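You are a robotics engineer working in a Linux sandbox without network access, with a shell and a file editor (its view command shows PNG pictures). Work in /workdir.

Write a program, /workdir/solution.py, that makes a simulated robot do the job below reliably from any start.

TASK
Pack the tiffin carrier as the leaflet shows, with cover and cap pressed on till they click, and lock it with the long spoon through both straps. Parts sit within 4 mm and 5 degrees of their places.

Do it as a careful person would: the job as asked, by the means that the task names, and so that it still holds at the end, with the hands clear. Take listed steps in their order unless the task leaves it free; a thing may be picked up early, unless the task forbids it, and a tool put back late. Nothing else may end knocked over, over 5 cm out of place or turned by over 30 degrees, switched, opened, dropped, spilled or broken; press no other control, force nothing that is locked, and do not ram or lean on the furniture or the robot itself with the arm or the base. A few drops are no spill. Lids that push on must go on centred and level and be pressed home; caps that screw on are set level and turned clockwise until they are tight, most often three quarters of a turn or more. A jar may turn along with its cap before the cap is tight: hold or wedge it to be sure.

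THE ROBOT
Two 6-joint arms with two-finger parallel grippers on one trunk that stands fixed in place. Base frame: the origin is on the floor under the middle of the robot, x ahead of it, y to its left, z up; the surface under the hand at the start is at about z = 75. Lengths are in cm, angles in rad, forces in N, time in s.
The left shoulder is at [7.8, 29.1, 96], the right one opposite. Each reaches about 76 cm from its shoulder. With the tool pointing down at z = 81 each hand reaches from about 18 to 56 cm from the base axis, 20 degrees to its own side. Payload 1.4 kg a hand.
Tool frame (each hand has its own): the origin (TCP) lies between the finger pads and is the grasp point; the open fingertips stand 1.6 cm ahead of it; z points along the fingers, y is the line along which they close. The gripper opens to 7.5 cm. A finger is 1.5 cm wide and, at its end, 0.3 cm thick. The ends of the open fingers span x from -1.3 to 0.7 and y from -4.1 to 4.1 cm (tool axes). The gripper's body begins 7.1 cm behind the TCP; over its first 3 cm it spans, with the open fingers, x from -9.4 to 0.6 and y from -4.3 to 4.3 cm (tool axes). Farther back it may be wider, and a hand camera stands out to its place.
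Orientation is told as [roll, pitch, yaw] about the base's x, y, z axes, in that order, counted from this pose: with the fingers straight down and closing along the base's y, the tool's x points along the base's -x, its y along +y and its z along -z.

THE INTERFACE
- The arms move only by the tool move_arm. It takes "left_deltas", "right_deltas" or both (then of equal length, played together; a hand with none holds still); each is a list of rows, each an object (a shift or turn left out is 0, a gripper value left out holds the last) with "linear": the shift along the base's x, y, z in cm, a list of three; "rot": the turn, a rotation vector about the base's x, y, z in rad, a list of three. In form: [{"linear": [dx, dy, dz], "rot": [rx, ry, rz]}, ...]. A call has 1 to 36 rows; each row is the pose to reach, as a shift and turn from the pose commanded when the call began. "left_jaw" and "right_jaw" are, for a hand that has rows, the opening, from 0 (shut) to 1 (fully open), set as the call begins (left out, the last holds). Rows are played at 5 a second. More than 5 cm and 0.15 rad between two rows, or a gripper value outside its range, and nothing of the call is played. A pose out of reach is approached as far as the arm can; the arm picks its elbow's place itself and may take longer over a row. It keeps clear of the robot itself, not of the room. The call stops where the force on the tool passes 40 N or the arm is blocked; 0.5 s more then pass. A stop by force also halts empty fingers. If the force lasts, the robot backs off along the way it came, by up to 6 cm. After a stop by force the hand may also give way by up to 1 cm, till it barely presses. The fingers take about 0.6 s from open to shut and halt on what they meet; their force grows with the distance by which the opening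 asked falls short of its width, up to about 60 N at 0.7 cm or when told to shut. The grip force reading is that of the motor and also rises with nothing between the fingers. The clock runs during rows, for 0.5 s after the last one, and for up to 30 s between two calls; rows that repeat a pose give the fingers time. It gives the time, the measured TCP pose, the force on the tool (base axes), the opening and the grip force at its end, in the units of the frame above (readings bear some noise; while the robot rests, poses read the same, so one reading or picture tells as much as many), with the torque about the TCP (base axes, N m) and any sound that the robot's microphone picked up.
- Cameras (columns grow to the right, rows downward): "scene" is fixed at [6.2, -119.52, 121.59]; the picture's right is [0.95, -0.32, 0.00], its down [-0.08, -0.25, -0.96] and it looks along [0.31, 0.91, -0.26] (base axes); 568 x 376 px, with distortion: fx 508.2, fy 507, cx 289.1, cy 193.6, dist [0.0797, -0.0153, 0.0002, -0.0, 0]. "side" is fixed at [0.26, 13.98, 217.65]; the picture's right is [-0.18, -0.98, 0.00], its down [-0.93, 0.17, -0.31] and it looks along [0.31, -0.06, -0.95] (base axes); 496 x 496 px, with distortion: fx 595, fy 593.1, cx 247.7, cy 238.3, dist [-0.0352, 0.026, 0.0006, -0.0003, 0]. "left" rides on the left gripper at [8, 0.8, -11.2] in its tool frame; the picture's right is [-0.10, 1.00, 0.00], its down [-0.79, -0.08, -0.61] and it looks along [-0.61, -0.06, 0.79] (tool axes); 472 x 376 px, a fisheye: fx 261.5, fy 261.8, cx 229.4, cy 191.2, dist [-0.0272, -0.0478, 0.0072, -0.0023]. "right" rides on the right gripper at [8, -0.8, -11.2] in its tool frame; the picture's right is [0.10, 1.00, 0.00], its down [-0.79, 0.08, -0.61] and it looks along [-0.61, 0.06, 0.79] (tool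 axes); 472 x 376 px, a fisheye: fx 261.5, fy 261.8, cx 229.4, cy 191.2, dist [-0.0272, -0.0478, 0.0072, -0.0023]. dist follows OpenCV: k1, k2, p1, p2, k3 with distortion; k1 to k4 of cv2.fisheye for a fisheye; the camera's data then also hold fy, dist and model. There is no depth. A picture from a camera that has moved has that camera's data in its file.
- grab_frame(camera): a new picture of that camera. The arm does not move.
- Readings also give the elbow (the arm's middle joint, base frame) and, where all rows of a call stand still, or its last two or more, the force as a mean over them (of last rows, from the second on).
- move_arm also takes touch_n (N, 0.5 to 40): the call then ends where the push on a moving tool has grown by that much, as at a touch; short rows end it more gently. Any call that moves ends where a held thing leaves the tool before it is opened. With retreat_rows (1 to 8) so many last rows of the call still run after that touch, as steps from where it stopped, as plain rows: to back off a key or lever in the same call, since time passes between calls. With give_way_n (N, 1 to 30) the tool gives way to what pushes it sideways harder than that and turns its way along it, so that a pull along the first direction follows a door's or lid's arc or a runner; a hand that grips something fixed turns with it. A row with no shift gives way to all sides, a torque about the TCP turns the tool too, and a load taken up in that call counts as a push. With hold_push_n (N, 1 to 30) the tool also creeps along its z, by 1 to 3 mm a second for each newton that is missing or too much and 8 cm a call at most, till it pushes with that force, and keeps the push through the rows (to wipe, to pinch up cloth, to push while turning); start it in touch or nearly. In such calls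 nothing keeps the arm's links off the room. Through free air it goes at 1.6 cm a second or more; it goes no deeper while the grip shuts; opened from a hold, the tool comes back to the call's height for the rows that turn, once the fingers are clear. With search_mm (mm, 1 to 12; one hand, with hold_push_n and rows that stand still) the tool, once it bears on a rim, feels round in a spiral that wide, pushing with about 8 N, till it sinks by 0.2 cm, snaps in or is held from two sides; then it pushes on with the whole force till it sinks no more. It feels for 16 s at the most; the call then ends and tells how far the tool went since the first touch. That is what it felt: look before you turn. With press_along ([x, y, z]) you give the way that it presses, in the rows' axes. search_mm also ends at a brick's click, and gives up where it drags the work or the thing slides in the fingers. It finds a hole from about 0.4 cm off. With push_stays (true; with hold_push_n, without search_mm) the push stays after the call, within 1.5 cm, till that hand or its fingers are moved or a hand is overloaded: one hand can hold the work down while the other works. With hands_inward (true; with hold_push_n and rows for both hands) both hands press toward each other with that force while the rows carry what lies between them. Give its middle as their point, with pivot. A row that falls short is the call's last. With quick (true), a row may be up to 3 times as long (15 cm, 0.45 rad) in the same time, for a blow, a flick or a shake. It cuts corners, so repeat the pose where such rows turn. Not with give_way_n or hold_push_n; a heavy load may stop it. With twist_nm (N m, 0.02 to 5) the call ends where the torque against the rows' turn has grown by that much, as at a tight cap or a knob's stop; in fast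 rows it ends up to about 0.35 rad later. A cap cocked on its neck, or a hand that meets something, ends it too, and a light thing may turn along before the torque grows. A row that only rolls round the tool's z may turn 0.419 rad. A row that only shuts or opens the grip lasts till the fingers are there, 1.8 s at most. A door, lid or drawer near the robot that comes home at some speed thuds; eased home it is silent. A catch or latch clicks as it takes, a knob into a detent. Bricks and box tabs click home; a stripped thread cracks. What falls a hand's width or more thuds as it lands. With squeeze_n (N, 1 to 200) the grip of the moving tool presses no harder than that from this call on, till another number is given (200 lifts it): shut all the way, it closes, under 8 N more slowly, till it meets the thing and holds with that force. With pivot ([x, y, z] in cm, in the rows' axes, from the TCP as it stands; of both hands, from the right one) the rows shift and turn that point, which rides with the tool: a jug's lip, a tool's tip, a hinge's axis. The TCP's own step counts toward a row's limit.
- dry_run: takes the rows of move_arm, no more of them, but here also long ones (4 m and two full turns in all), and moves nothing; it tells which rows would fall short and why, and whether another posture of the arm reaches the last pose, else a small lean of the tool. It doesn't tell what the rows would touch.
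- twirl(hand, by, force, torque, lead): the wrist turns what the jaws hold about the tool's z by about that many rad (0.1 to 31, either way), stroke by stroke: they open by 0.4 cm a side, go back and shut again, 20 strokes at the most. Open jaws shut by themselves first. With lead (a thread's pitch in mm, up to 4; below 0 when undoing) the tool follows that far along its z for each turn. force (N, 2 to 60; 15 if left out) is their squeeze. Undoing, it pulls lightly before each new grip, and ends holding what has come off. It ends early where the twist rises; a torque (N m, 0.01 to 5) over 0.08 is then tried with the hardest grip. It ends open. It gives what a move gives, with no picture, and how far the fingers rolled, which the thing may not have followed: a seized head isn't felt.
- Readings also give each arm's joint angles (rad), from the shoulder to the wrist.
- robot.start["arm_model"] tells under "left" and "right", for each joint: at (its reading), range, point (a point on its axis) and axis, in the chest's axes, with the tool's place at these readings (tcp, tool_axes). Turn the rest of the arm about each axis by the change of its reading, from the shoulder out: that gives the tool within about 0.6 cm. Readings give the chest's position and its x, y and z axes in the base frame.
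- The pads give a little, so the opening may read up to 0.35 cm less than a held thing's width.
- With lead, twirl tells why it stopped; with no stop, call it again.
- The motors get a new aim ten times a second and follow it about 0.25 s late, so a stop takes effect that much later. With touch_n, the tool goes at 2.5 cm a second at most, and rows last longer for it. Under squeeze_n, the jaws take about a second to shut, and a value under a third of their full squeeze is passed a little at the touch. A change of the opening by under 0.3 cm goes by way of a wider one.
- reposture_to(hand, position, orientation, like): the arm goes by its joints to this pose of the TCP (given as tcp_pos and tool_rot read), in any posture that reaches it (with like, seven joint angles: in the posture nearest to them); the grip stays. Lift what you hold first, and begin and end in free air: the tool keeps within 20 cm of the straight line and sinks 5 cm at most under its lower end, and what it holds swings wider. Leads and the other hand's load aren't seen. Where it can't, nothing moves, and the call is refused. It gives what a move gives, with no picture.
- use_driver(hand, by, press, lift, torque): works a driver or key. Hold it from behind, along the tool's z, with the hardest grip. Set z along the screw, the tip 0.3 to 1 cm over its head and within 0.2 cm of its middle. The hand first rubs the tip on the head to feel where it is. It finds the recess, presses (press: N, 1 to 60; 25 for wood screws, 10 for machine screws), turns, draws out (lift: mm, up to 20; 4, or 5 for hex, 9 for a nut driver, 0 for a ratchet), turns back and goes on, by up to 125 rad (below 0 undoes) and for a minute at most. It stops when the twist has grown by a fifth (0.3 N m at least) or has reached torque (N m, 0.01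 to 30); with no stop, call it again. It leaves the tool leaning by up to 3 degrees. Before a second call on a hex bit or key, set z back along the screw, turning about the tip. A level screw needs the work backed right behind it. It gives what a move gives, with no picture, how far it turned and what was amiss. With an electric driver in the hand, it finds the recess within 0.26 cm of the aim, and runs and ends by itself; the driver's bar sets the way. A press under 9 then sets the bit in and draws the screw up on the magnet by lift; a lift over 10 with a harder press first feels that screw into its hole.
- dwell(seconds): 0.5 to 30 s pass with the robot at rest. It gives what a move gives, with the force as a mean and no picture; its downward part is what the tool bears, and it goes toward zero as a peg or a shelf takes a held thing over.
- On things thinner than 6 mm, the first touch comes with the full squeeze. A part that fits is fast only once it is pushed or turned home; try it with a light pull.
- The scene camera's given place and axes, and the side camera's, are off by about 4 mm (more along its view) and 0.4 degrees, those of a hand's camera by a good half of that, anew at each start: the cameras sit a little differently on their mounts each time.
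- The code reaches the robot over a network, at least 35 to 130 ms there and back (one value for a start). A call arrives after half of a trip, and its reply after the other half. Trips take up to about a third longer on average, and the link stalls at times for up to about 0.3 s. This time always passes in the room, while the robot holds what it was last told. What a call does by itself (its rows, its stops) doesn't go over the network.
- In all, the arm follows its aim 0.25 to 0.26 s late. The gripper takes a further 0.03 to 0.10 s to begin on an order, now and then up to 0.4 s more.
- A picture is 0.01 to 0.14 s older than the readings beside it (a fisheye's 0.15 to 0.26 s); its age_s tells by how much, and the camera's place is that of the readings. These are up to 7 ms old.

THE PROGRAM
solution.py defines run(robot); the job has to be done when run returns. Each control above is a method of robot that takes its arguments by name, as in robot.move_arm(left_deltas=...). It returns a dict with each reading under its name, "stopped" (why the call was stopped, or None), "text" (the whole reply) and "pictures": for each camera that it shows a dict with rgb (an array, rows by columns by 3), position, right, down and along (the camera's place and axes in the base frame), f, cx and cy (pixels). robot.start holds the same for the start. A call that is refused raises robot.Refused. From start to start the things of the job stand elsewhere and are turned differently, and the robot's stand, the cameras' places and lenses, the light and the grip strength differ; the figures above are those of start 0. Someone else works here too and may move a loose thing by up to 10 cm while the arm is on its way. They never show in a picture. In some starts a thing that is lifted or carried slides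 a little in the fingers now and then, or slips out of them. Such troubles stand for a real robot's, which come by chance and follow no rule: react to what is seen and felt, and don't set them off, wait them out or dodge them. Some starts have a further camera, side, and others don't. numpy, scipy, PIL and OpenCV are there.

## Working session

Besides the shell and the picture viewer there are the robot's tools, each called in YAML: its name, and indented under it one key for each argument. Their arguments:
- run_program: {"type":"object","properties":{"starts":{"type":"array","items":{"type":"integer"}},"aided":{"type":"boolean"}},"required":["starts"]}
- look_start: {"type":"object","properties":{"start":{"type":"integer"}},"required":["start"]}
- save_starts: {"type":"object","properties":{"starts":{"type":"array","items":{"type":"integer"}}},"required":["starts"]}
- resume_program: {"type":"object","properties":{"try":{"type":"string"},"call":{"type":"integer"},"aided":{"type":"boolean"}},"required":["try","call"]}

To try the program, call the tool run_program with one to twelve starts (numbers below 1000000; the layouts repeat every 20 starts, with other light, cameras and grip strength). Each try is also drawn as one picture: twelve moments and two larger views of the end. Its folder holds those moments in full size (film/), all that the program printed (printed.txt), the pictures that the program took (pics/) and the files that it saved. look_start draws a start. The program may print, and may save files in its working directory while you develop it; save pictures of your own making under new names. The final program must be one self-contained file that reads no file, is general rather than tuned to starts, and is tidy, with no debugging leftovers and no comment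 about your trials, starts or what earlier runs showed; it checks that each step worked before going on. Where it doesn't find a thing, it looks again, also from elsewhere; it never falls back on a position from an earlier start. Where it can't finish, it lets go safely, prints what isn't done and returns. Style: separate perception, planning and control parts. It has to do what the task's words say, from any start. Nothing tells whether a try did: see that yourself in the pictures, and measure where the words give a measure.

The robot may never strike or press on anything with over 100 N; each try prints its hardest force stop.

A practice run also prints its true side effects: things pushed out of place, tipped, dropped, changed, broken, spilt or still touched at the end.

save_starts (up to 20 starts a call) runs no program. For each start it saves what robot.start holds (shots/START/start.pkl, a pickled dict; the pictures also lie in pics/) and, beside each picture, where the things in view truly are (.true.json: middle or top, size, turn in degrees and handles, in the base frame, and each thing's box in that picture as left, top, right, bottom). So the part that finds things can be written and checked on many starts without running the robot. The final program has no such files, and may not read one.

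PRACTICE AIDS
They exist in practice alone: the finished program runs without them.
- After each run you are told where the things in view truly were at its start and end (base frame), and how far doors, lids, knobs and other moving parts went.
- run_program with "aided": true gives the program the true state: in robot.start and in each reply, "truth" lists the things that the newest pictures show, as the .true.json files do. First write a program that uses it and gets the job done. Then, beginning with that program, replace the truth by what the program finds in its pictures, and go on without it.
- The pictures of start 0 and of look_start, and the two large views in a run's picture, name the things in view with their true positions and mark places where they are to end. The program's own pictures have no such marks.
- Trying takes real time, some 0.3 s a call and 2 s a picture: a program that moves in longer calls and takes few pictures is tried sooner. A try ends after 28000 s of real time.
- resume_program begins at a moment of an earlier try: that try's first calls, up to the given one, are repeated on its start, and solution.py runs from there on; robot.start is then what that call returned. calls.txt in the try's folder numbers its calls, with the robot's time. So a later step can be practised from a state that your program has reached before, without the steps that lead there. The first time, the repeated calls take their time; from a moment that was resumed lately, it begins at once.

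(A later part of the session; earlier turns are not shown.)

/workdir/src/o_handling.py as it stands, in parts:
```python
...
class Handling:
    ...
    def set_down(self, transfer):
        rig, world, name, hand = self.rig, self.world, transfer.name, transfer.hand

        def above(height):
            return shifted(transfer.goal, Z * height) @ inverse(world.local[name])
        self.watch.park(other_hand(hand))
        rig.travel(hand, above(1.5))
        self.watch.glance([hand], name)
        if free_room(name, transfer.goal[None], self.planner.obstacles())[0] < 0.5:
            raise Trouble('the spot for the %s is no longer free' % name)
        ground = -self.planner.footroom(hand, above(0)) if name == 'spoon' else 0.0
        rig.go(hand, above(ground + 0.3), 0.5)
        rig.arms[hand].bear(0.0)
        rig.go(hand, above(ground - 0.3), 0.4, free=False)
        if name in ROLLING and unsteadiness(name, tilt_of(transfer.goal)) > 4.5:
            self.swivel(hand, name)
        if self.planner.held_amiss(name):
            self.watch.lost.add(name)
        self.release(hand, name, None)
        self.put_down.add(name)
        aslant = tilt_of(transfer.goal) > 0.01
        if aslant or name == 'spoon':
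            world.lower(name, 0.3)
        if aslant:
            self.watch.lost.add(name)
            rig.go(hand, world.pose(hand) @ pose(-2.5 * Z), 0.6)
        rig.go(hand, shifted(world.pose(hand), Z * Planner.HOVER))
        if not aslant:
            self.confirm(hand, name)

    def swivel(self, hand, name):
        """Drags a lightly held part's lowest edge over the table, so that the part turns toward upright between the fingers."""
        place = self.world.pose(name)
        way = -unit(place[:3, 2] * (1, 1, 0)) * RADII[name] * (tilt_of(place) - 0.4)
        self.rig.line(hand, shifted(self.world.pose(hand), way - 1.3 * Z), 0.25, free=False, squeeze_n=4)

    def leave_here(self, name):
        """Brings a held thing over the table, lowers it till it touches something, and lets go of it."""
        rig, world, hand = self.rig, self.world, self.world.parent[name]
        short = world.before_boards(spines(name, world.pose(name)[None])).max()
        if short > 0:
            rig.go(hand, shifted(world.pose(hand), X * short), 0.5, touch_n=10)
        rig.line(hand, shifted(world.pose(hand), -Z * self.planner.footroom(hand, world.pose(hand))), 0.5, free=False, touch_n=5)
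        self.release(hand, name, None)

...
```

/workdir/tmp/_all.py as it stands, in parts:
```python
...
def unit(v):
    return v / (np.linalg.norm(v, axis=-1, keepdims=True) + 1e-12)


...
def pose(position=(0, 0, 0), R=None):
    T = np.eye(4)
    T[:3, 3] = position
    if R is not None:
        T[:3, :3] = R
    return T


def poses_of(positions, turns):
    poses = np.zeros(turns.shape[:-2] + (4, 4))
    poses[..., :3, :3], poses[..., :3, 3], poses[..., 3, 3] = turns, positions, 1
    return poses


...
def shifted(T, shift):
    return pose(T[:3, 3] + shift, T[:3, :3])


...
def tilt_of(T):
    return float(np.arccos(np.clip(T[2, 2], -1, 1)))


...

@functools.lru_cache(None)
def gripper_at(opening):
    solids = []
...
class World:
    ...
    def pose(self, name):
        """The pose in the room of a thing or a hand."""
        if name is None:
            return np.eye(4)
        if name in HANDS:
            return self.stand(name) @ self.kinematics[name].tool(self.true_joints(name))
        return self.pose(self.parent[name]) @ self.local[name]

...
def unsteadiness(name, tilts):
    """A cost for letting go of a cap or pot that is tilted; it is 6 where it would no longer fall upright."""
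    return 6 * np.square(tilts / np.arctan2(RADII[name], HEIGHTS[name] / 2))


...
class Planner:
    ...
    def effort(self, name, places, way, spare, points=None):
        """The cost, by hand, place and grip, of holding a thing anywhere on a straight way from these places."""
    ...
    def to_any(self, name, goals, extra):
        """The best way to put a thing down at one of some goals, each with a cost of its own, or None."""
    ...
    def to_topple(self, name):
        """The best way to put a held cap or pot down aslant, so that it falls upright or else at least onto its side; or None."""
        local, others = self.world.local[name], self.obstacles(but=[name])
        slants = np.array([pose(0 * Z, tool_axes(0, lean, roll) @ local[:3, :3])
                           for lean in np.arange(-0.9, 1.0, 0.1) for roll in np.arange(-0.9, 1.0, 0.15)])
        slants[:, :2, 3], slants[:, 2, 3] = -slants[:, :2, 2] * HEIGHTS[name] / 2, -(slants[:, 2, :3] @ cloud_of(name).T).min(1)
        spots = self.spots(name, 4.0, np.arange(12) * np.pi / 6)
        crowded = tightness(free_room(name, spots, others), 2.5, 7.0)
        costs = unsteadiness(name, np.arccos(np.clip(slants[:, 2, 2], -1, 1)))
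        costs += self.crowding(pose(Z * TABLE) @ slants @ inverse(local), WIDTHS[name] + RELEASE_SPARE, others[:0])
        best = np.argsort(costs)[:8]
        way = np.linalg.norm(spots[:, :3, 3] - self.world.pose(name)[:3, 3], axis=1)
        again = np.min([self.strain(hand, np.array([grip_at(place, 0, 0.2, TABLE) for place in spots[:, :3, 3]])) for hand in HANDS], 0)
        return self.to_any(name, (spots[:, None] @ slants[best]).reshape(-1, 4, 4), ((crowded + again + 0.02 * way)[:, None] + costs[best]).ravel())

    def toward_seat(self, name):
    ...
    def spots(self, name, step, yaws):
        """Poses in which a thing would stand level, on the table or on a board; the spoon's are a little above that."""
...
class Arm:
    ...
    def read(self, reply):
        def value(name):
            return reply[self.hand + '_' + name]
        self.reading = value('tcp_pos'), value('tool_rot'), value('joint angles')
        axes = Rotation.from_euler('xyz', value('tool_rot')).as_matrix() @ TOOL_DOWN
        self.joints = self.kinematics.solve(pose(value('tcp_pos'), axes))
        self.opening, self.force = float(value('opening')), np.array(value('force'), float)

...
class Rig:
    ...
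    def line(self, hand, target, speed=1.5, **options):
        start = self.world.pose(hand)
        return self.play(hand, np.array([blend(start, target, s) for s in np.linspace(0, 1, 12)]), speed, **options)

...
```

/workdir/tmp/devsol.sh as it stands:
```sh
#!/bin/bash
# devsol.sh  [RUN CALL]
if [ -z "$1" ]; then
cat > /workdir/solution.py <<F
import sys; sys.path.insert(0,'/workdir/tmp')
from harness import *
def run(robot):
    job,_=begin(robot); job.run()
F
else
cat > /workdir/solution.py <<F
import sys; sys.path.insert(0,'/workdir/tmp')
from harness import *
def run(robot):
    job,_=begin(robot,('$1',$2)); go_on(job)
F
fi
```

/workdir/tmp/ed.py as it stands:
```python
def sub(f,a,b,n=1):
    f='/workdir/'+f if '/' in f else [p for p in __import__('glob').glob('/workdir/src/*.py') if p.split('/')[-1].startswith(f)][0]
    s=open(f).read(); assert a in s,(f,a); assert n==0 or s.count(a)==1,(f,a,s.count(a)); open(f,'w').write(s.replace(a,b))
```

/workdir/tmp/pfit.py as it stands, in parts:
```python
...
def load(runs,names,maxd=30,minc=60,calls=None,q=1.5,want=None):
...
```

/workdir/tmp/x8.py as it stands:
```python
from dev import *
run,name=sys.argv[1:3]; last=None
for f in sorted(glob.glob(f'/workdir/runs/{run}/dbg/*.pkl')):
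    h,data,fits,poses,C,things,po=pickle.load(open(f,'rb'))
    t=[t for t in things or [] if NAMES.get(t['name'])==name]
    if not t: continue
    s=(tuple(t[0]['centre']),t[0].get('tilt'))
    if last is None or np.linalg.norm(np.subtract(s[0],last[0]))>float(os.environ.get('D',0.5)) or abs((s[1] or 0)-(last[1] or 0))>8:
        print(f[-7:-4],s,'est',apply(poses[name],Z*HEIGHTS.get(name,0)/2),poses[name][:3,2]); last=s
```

run_program:
  starts: [1,3,58]
  aided: true

```text
start 1: the program ran to its end; ended at 612 s after 255 calls; force stops 0; side effects: none; picture: runs/040_start1/film.png
truly, at the start (base frame, cm): carrier frame middle [44.0, -6.3, 82.6], turned 14.0 degrees; dal tin middle [40.1, 13.0, 77.8], turned -90.0 degrees; rice tin middle [36.5, -22.6, 77.8], turned 155.0 degrees; bread tin middle [37.9, 31.3, 77.8], turned 144.0 degrees; pickle pot middle [51.1, 27.9, 77.1], turned -116.0 degrees; carrier lid middle [38.9, -42.0, 77.8], turned -24.0 degrees; locking spoon middle [52.9, -31.0, 76.9], turned -87.0 degrees; dal cover middle [52.3, 12.5, 76.5], turned -90.0 degrees; pot cap middle [50.1, 37.7, 76.1], turned -169.0 degrees; second tiffin board middle [47.0, -33.2, 76.0], turned -87.0 degrees; first tiffin board middle [45.8, 21.0, 75.4], turned -90.0 degrees; tumbler middle [63.0, 9.5, 79.6], turned -90.0 degrees
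truly, at the end (base frame, cm): carrier frame middle [44.0, -6.3, 82.6], turned 14.0 degrees; dal tin middle [40.1, 13.0, 77.8], turned -90.0 degrees; rice tin middle [36.5, -22.6, 77.8], turned 155.0 degrees; bread tin middle [37.9, 31.3, 77.8], turned 144.0 degrees; pickle pot middle [52.4, 30.7, 77.1], turned -116.0 degrees; carrier lid middle [38.9, -42.0, 77.8], turned -24.0 degrees; locking spoon middle [52.9, -31.0, 76.9], turned -87.0 degrees; dal cover middle [52.3, 12.5, 76.5], turned -90.0 degrees; pot cap middle [50.1, 25.3, 76.3], turned 95.0 degrees; first tiffin board middle [45.8, 21.0, 75.4], turned -90.0 degrees; teaspoon middle [59.5, 23.0, 75.7], turned -84.0 degrees; tumbler middle [63.0, 9.5, 79.6], turned -90.0 degrees; holder cap middle [35.4, -58.4, 76.4], turned -49.0 degrees; toothpick holder middle [37.8, -56.1, 76.4], turned -46.0 degrees; mug middle [76.5, 7.5, 79.7], turned 110.0 degrees; canteen tray middle [80.0, 37.0, 76.1], turned -88.0 degrees
Taking it up again: the left arm: out of reach
cycle 0 pretend 36 calls ([47.7, 24.8, 76.3], 180)
Taking it up again: the left arm: out of reach
cycle 1 real 34 calls ([46.8, 25.3, 76.3], 0)
Taking it up again: the left arm: out of reach
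cycle 2 pretend 73 calls ([49.2, 22.0, 76.3], 180)
cycle 3 real 91 calls ([50.1, 25.3, 76.3], 0)

start 3: the program ran to its end; ended at 456 s after 179 calls; force stops 0; side effects: none; picture: runs/040_start3/film.png
truly, at the start (base frame, cm): carrier frame middle [42.2, 3.1, 82.6], turned -89.0 degrees; dal tin middle [40.1, 19.0, 77.8], turned 94.0 degrees; rice tin middle [31.3, -12.8, 77.8], turned -74.0 degrees; bread tin middle [30.1, 39.0, 77.8], turned -90.0 degrees; pickle pot middle [24.7, 28.9, 77.1], turned -159.0 degrees; carrier lid middle [31.3, -33.6, 77.8], turned 30.0 degrees; locking spoon middle [46.2, -21.3, 76.9], turned -84.0 degrees; dal cover middle [40.9, 33.3, 76.5], turned 178.0 degrees; pot cap middle [29.3, 3.8, 75.5], turned 52.0 degrees; first tiffin board middle [35.8, 31.0, 75.4], turned -90.0 degrees; tumbler middle [53.0, 19.5, 79.6], turned -90.0 degrees; second tiffin board middle [40.5, -24.0, 76.0], turned -84.0 degrees; teaspoon middle [49.5, 33.0, 75.7], turned -84.0 degrees; mug middle [66.5, 17.5, 79.7], turned 110.0 degrees; toothpick holder middle [27.8, -46.1, 76.4], turned -46.0 degrees
truly, at the end (base frame, cm): carrier frame middle [42.2, 3.1, 82.6], turned -89.0 degrees; dal tin middle [40.1, 19.0, 77.8], turned 94.0 degrees; rice tin middle [31.4, -12.8, 77.8], turned -74.0 degrees; bread tin middle [30.1, 39.0, 77.8], turned -90.0 degrees; pickle pot middle [24.7, 28.9, 77.1], turned -159.0 degrees; carrier lid middle [31.3, -33.6, 77.8], turned 30.0 degrees; locking spoon middle [46.2, -21.3, 76.9], turned -84.0 degrees; dal cover middle [40.9, 33.3, 76.5], turned 178.0 degrees; pot cap middle [38.8, -24.6, 76.3], turned 33.0 degrees; second tiffin board middle [40.5, -24.0, 76.0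], turned -84.0 degrees; leaflet middle [66.0, -21.5, 88.3], turned -90.0 degrees; toothpick holder middle [27.8, -46.1, 76.4], turned -46.0 degrees; holder cap middle [25.4, -48.4, 76.4], turned -49.0 degrees; first tiffin board middle [35.8, 31.0, 75.4], turned -90.0 degrees; bread crumb middle [61.0, 5.0, 75.2], turned -90.0 degrees; bread crumb middle [61.7, 6.1, 75.2], turned 10.0 degrees
cycle 0 pretend 30 calls ([42.7, -36.8, 76.3], 180)
cycle 1 real 40 calls ([42.6, -36.6, 76.3], 0)
Taking it up again: stopped in row 13 (right hand): the held thing left the tool; the commanded pose is now the measured one
cycle 2 pretend 56 calls ([41.5, -35.7, 76.3], 180)
cycle 3 real 32 calls ([38.8, -24.6, 76.3], 0)

start 58: the program ran to its end; ended at 403 s after 163 calls; force stops 0; side effects: none; picture: runs/040_start58/film.png
truly, at the start (base frame, cm): carrier frame middle [49.9, -12.4, 82.6], turned -92.0 degrees; dal tin middle [33.6, 12.6, 77.8], turned 30.0 degrees; rice tin middle [37.6, -27.1, 77.8], turned -95.0 degrees; bread tin middle [33.0, 30.4, 77.8], turned 74.0 degrees; pickle pot middle [42.5, -2.7, 76.3], turned -168.0 degrees; carrier lid middle [36.2, -46.8, 77.8], turned -95.0 degrees; locking spoon middle [48.7, -37.9, 76.9], turned -95.0 degrees; dal cover middle [32.6, -12.5, 75.7], turned 148.0 degrees; pot cap middle [47.6, 26.6, 76.3], turned 58.0 degrees; first tiffin board middle [40.5, 17.6, 75.4], turned -91.0 degrees; second tiffin board middle [42.5, -39.4, 76.0], turned -95.0 degrees; tumbler middle [58.0, 4.5, 79.6], turned -90.0 degrees; teaspoon middle [54.5, 18.0, 75.7], turned -84.0 degrees; leaflet middle [71.6, -34.6, 88.3], turned -93.0 degrees
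truly, at the end (base frame, cm): carrier frame middle [49.9, -12.4, 82.6], turned -92.0 degrees; dal tin middle [33.6, 12.6, 77.8], turned 30.0 degrees; rice tin middle [37.6, -27.1, 77.8], turned -95.0 degrees; bread tin middle [33.0, 30.4, 77.8], turned 74.0 degrees; pickle pot middle [42.5, -2.7, 76.3], turned -168.0 degrees; carrier lid middle [36.2, -46.8, 77.8], turned -95.0 degrees; locking spoon middle [48.7, -37.9, 76.9], turned -95.0 degrees; dal cover middle [32.6, -12.5, 75.7], turned 148.0 degrees; pot cap middle [47.1, 30.5, 76.3], turned -124.0 degrees; first tiffin board middle [40.5, 17.6, 75.4], turned -91.0 degrees; teaspoon middle [54.5, 18.0, 75.7], turned -84.0 degrees; tumbler middle [58.0, 4.5, 79.6], turned -90.0 degrees; canteen tray middle [75.0, 32.0, 76.1], turned -88.0 degrees; toothpick holder middle [32.8, -61.1, 76.4], turned -46.0 degrees; holder cap middle [30.4, -63.4, 76.4], turned -49.0 degrees; second tiffin board middle [42.5, -39.4, 76.0], turned -95.0 degrees
cycle 0 pretend 31 calls ([47.0, 26.3, 76.3], 180)
Taking it up again: stopped in row 24 (left hand): the held thing left the tool; the commanded pose is now the measured one
cycle 1 real 55 calls ([47.5, 25.7, 76.3], 0)
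cycle 2 pretend 27 calls ([47.2, 26.3, 76.3], 180)
cycle 3 real 29 calls ([47.1, 30.5, 76.3], 0)
```

```bash
cd /workdir/tmp; export OMP_NUM_THREADS=1 OPENBLAS_NUM_THREADS=1; grep -B4 "TROUBLE the left arm" ../runs/040_start1/calls.log | cut -c1-330; python x8.py 040_start1 pot | head; grep -E "==|!!|truth" ../runs/040_start1/calls.log | cut -c1-120 | head -70
```

```text
45 move l 28 {'squeeze_n': 4} [45.95, 23.58, 78.3] [-2.6, -0.7, 3.9] 4.12  
46 move l 4 {'squeeze_n': 200, 'left_jaw': 0.6826666666666666} [46.86, 24.14, 77.72] [-1.3, -0.2, 1.1] 5.12  
47 move l 15  [47.55, 24.8, 79.97] [-2.1, 0.1, 0.0] 5.12  
48 move l 12  [47.64, 25.04, 82.52] [0.8, 1.0, -0.1] 5.12 [-0.03  1.2   0.69  1.53  1.3   0.44] ['left hand out of reach, approached as far as the arm can: row 6 (row 6: joint 4 at its end (1 is at the shoulder); short by 0.8 cm and 0.0 rad)']
!! TROUBLE the left arm: out of reach
--
79 move l 28 {'squeeze_n': 4} [45.54, 23.88, 79.21] [-2.1, -0.6, 1.0] 4.08  
80 move l 28 {'squeeze_n': 4} [46.12, 24.98, 78.96] [-1.7, -0.8, 4.0] 4.08  
81 move l 4 {'squeeze_n': 200, 'left_jaw': 0.6773333333333333} [46.12, 25.06, 79.0] [-0.2, -0.6, 2.8] 5.08  
82 move l 19  [46.44, 25.73, 79.88] [-0.6, 0.3, -0.5] 5.08 [-0.14  1.27  0.8   1.53  1.13  0.76] ['left hand out of reach, approached as far as the arm can: row 13 (row 13: joint 4 at its end (1 is at the shoulder); short by 0.5 cm and 0.0 rad)']
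!! TROUBLE the left arm: out of reach
--
116 move l 28 {'squeeze_n': 4} [49.69, 25.84, 78.5] [-1.4, -1.0, 2.4] 4.14  
117 move l 4 {'squeeze_n': 200, 'left_jaw': 0.6853333333333332} [49.63, 25.99, 77.99] [-2.6, -0.9, 1.0] 5.14  
118 move l 16  [50.1, 27.51, 79.99] [-1.2, -1.0, 0.7] 5.14  
119 move l 10  [50.23, 27.59, 84.74] [2.2, 0.3, 0.3] 5.14 [-0.2   1.2   0.7   1.53  1.04  0.78] ['left hand out of reach, approached as far as the arm can: row 7 (row 7: joint 4 at its end (1 is at the shoulder); short by 0.7 cm and 0.0 rad)']
!! TROUBLE the left arm: out of reach
027 ((51.1, 27.9, 77.1), 0) est [51.25 27.89 77.08] [0. 0. 1.]
125 ((51.6, 28.1, 77.1), 0) est [51.69 28.13 77.09] [-0.  0.  1.]
220 ((52.4, 30.7, 77.1), 0) est [52.84 30.72 77.06] [0. 0. 1.]
== find spoon True (array([ 52.82, -30.97,  77.18]), array([-0., -0.,  1.]))
==== cycle 0 pretend
   truth ([50.1, 37.7, 76.1], 18) est 0.30
== pick cap left 4.0 ('odd', 2.0, 4.2, array([ 0.03,  0.56, -0.83]))
== down cap [45.28 22.56 78.03] tilt 1.76 cost 17.6
!! TROUBLE the left arm: out of reach
== locate cap True [47.69 24.78 76.76] [ 0. -0. -1.]
   truth ([47.7, 24.8, 76.3], 180) est 3.14
==== cycle 1 real
   truth ([47.7, 24.8, 76.3], 180) est 3.14
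== pick cap left 5.4 ('odd', 2.0, 4.2, array([ 0.36,  0.44, -0.83]))
== down cap [45.11 22.71 78.09] tilt 1.90 cost 19.9
!! TROUBLE the left arm: out of reach
== find pot False 
== locate cap True [46.91 25.43 75.79] [ 0. -0.  1.]
   truth ([46.8, 25.3, 76.3], 0) est 0.00
==== cycle 2 pretend
== locate pot True [51.73 27.99 75.79] [-0. -0.  1.]
   truth ([46.8, 25.3, 76.3], 0) est 0.00
== pick cap left 6.4 ('odd', 2.0, 4.2, array([ 0.13,  0.41, -0.9 ]))
== down cap [48.97 22.72 78.09] tilt 2.11 cost 21.2
!! TROUBLE the left arm: out of reach
== locate cap True [49.78 24.95 77.89] [ 0.42  0.91 -0.  ]
   truth ([50.1, 25.3, 77.6], 132) est 1.57
== pick cap left -0.0 ('odd', 2.0, 4.2, array([ 0.23,  0.51, -0.83]))
== down cap [49.3  22.41 76.88] tilt 0.54 cost 5.1
== locate cap True [49.52 21.96 76.77] [ 0. -0. -1.]
   truth ([49.2, 22.0, 76.3], 180) est 3.14
==== cycle 3 real
   truth ([49.2, 22.0, 76.3], 180) est 3.14
== pick cap left 5.0 ('odd', 2.0, 4.2, array([ 0.68,  0.06, -0.73]))
== down cap [49.23 22.68 78.06] tilt 1.90 cost 16.2
== locate cap True [49.07 21.5  76.75] [ 0. -0. -1.]
   truth ([48.7, 21.5, 76.3], 180) est 3.14
== pick cap left 5.1 ('odd', 2.0, 4.2, array([-0.  , -0.56, -0.83]))
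== down cap [49.1  22.69 78.07] tilt 1.96 cost 18.2
== find pot True (array([52.84, 30.71, 75.79]), array([0., 0., 1.]))
== locate cap True [48.95 22.65 76.76] [ 0. -0. -1.]
   truth ([48.6, 22.7, 76.3], 180) est 3.14
== pick cap left 4.5 ('odd', 2.0, 4.2, array([ 0.05, -0.68, -0.73]))
== down cap [49.23 22.69 78.06] tilt 1.86 cost 13.8
== locate cap True [50.5  25.28 75.8 ] [ 0. -0.  1.]
   truth ([50.1, 25.3, 76.3], 0) est 0.00
```

```bash
cd /workdir/tmp; export OMP_NUM_THREADS=1 OPENBLAS_NUM_THREADS=1; cat > e.py <<'EOF'
from ed import sub
sub('h_', '''@functools.lru_cache(None)
def cloud_of(name):''', '''def drag_of(name, places):
    """How far a tilted cap or pot has to be dragged on its lowest edge to turn upright between the fingers; not at all if it would fall so."""
    tilts = np.arccos(np.clip(places[..., 2:3, 2], -1, 1))
    return -unit(places[..., :3, 2] * (1, 1, 0)) * RADII[name] * (tilts - 0.4) * (unsteadiness(name, tilts) > 4.5)


@functools.lru_cache(None)
def cloud_of(name):''')
sub('i_', """        return self.to_any(name, (spots[:, None] @ slants[best]).reshape(-1, 4, 4), ((crowded + again + 0.02 * way)[:, None] + costs[best]).ravel())
""", """        goals, costs = (spots[:, None] @ slants[best]).reshape(-1, 4, 4), ((crowded + again + 0.02 * way)[:, None] + costs[best]).ravel()
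        dragged = poses_of(goals[:, :3, 3] + 1.6 * drag_of(name, goals), goals[:, :3, :3])
        leaving = self.effort(name, dragged, Z * self.HOVER, RELEASE_SPARE, others)[HANDS.index(self.world.parent[name]), :, 0]
        return self.to_any(name, goals, costs + leaving)
""")
sub('o_', """        if name in ROLLING and unsteadiness(name, tilt_of(transfer.goal)) > 4.5:
            self.swivel(hand, name)
""", """        if name in ROLLING and drag_of(name, transfer.goal).any():
            rig.line(hand, shifted(world.pose(hand), drag_of(name, transfer.goal) - 1.3 * Z), 0.25, free=False, squeeze_n=4)
""")
s=open('/workdir/src/o_handling.py').read()
a=s.index("    def swivel("); b=s.index("    def leave_here")
open('/workdir/src/o_handling.py','w').write(s[:a]+s[b:])
EOF
python e.py; cat > x10.py <<'EOF'
from harness import *
for f in sorted(glob.glob('/workdir/runs/040_start*/ck/*.pkl')):
    job,ex=pickle.load(open(f,'rb'))
    if job.world.parent['cap'] in HANDS and 't' in ex:
        t0=time.time(); t=job.planner.to_topple('cap'); print(f[14:],t and ('%.1f %.2f'%(t.cost,tilt_of(t.goal)),t.goal[:3,3],drag_of('cap',t.goal)),'%.1fs'%(time.time()-t0))
EOF
python x10.py
```

```text
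040_start1/ck/037.pkl None 0.5s
040_start1/ck/072.pkl None 0.5s
040_start1/ck/108.pkl ('24.6 2.08', array([48.91, 22.74, 78.07]), array([0.7 , 3.46, 0.  ])) 0.5s
040_start1/ck/150.pkl ('6.2 0.54', array([49.3 , 22.41, 76.88]), array([ 0.,  0., -0.])) 0.5s
040_start1/ck/179.pkl ('21.4 1.92', array([49.28, 22.66, 78.1 ]), array([1.22, 2.95, 0.  ])) 0.5s
040_start1/ck/206.pkl None 0.5s
040_start1/ck/237.pkl ('15.2 1.86', array([49.23, 22.69, 78.06]), array([0.88, 2.93, 0.  ])) 0.5s
040_start3/ck/033.pkl ('13.4 1.71', array([ 42.33, -33.42,  77.99]), array([-1.36, -2.39,  0.  ])) 0.6s
040_start3/ck/064.pkl ('13.2 1.71', array([ 42.27, -33.47,  77.99]), array([-1.48, -2.32,  0.  ])) 0.6s
040_start3/ck/105.pkl ('12.9 1.71', array([ 42.31, -33.51,  77.98]), array([-1.38, -2.39,  0.  ])) 0.6s
040_start3/ck/130.pkl ('12.9 1.71', array([ 42.3 , -33.52,  77.97]), array([-1.39, -2.37,  0.  ])) 0.7s
040_start3/ck/162.pkl ('13.3 1.78', array([ 42.29, -33.58,  78.02]), array([-1.49, -2.49,  0.  ])) 0.8s
040_start58/ck/035.pkl ('10.0 1.69', array([47.17, 24.29, 77.97]), array([0.12, 2.71, 0.  ])) 0.5s
040_start58/ck/063.pkl ('10.7 1.78', array([47.24, 24.32, 78.01]), array([0.04, 2.91, 0.  ])) 0.6s
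040_start58/ck/090.pkl ('10.5 1.77', array([47.25, 24.33, 78.04]), array([-0.05,  2.88,  0.  ])) 0.5s
040_start58/ck/117.pkl ('10.3 1.71', array([47.3 , 24.37, 77.99]), array([0.03, 2.74, 0.  ])) 0.6s
040_start58/ck/146.pkl ('10.6 1.78', array([47.28, 24.37, 78.02]), array([-0.02,  2.91,  0.  ])) 0.6s
```

```bash
cd /workdir/tmp; export OMP_NUM_THREADS=1 OPENBLAS_NUM_THREADS=1; sed -i 's/return self.to_any(name, goals, costs + leaving)/return self.to_any(name, goals, costs + np.minimum(leaving, 12))/' ../src/i_plan.py; python x10.py | head -7; cat build.sh; cp -r ../src src_040; ./devsol.sh
```

```text
040_start1/ck/037.pkl ('29.6 1.76', array([45.28, 22.56, 78.03]), array([2.2 , 1.82, 0.  ])) 0.6s
040_start1/ck/072.pkl ('31.9 1.90', array([45.11, 22.71, 78.09]), array([1.63, 2.7 , 0.  ])) 0.5s
040_start1/ck/108.pkl ('24.6 2.08', array([48.91, 22.74, 78.07]), array([0.7 , 3.46, 0.  ])) 0.5s
040_start1/ck/150.pkl ('6.2 0.54', array([49.3 , 22.41, 76.88]), array([ 0.,  0., -0.])) 0.6s
040_start1/ck/179.pkl ('21.4 1.92', array([49.28, 22.66, 78.1 ]), array([1.22, 2.95, 0.  ])) 0.5s
040_start1/ck/206.pkl ('30.2 1.96', array([49.1 , 22.69, 78.07]), array([0.05, 3.27, 0.  ])) 0.8s
040_start1/ck/237.pkl ('15.2 1.86', array([49.23, 22.69, 78.06]), array([0.88, 2.93, 0.  ])) 0.7s
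#!/bin/bash
cat /workdir/src/*.py > /workdir/solution.py; python3 -m pyflakes /workdir/solution.py 2>/dev/null; wc /workdir/solution.py
```

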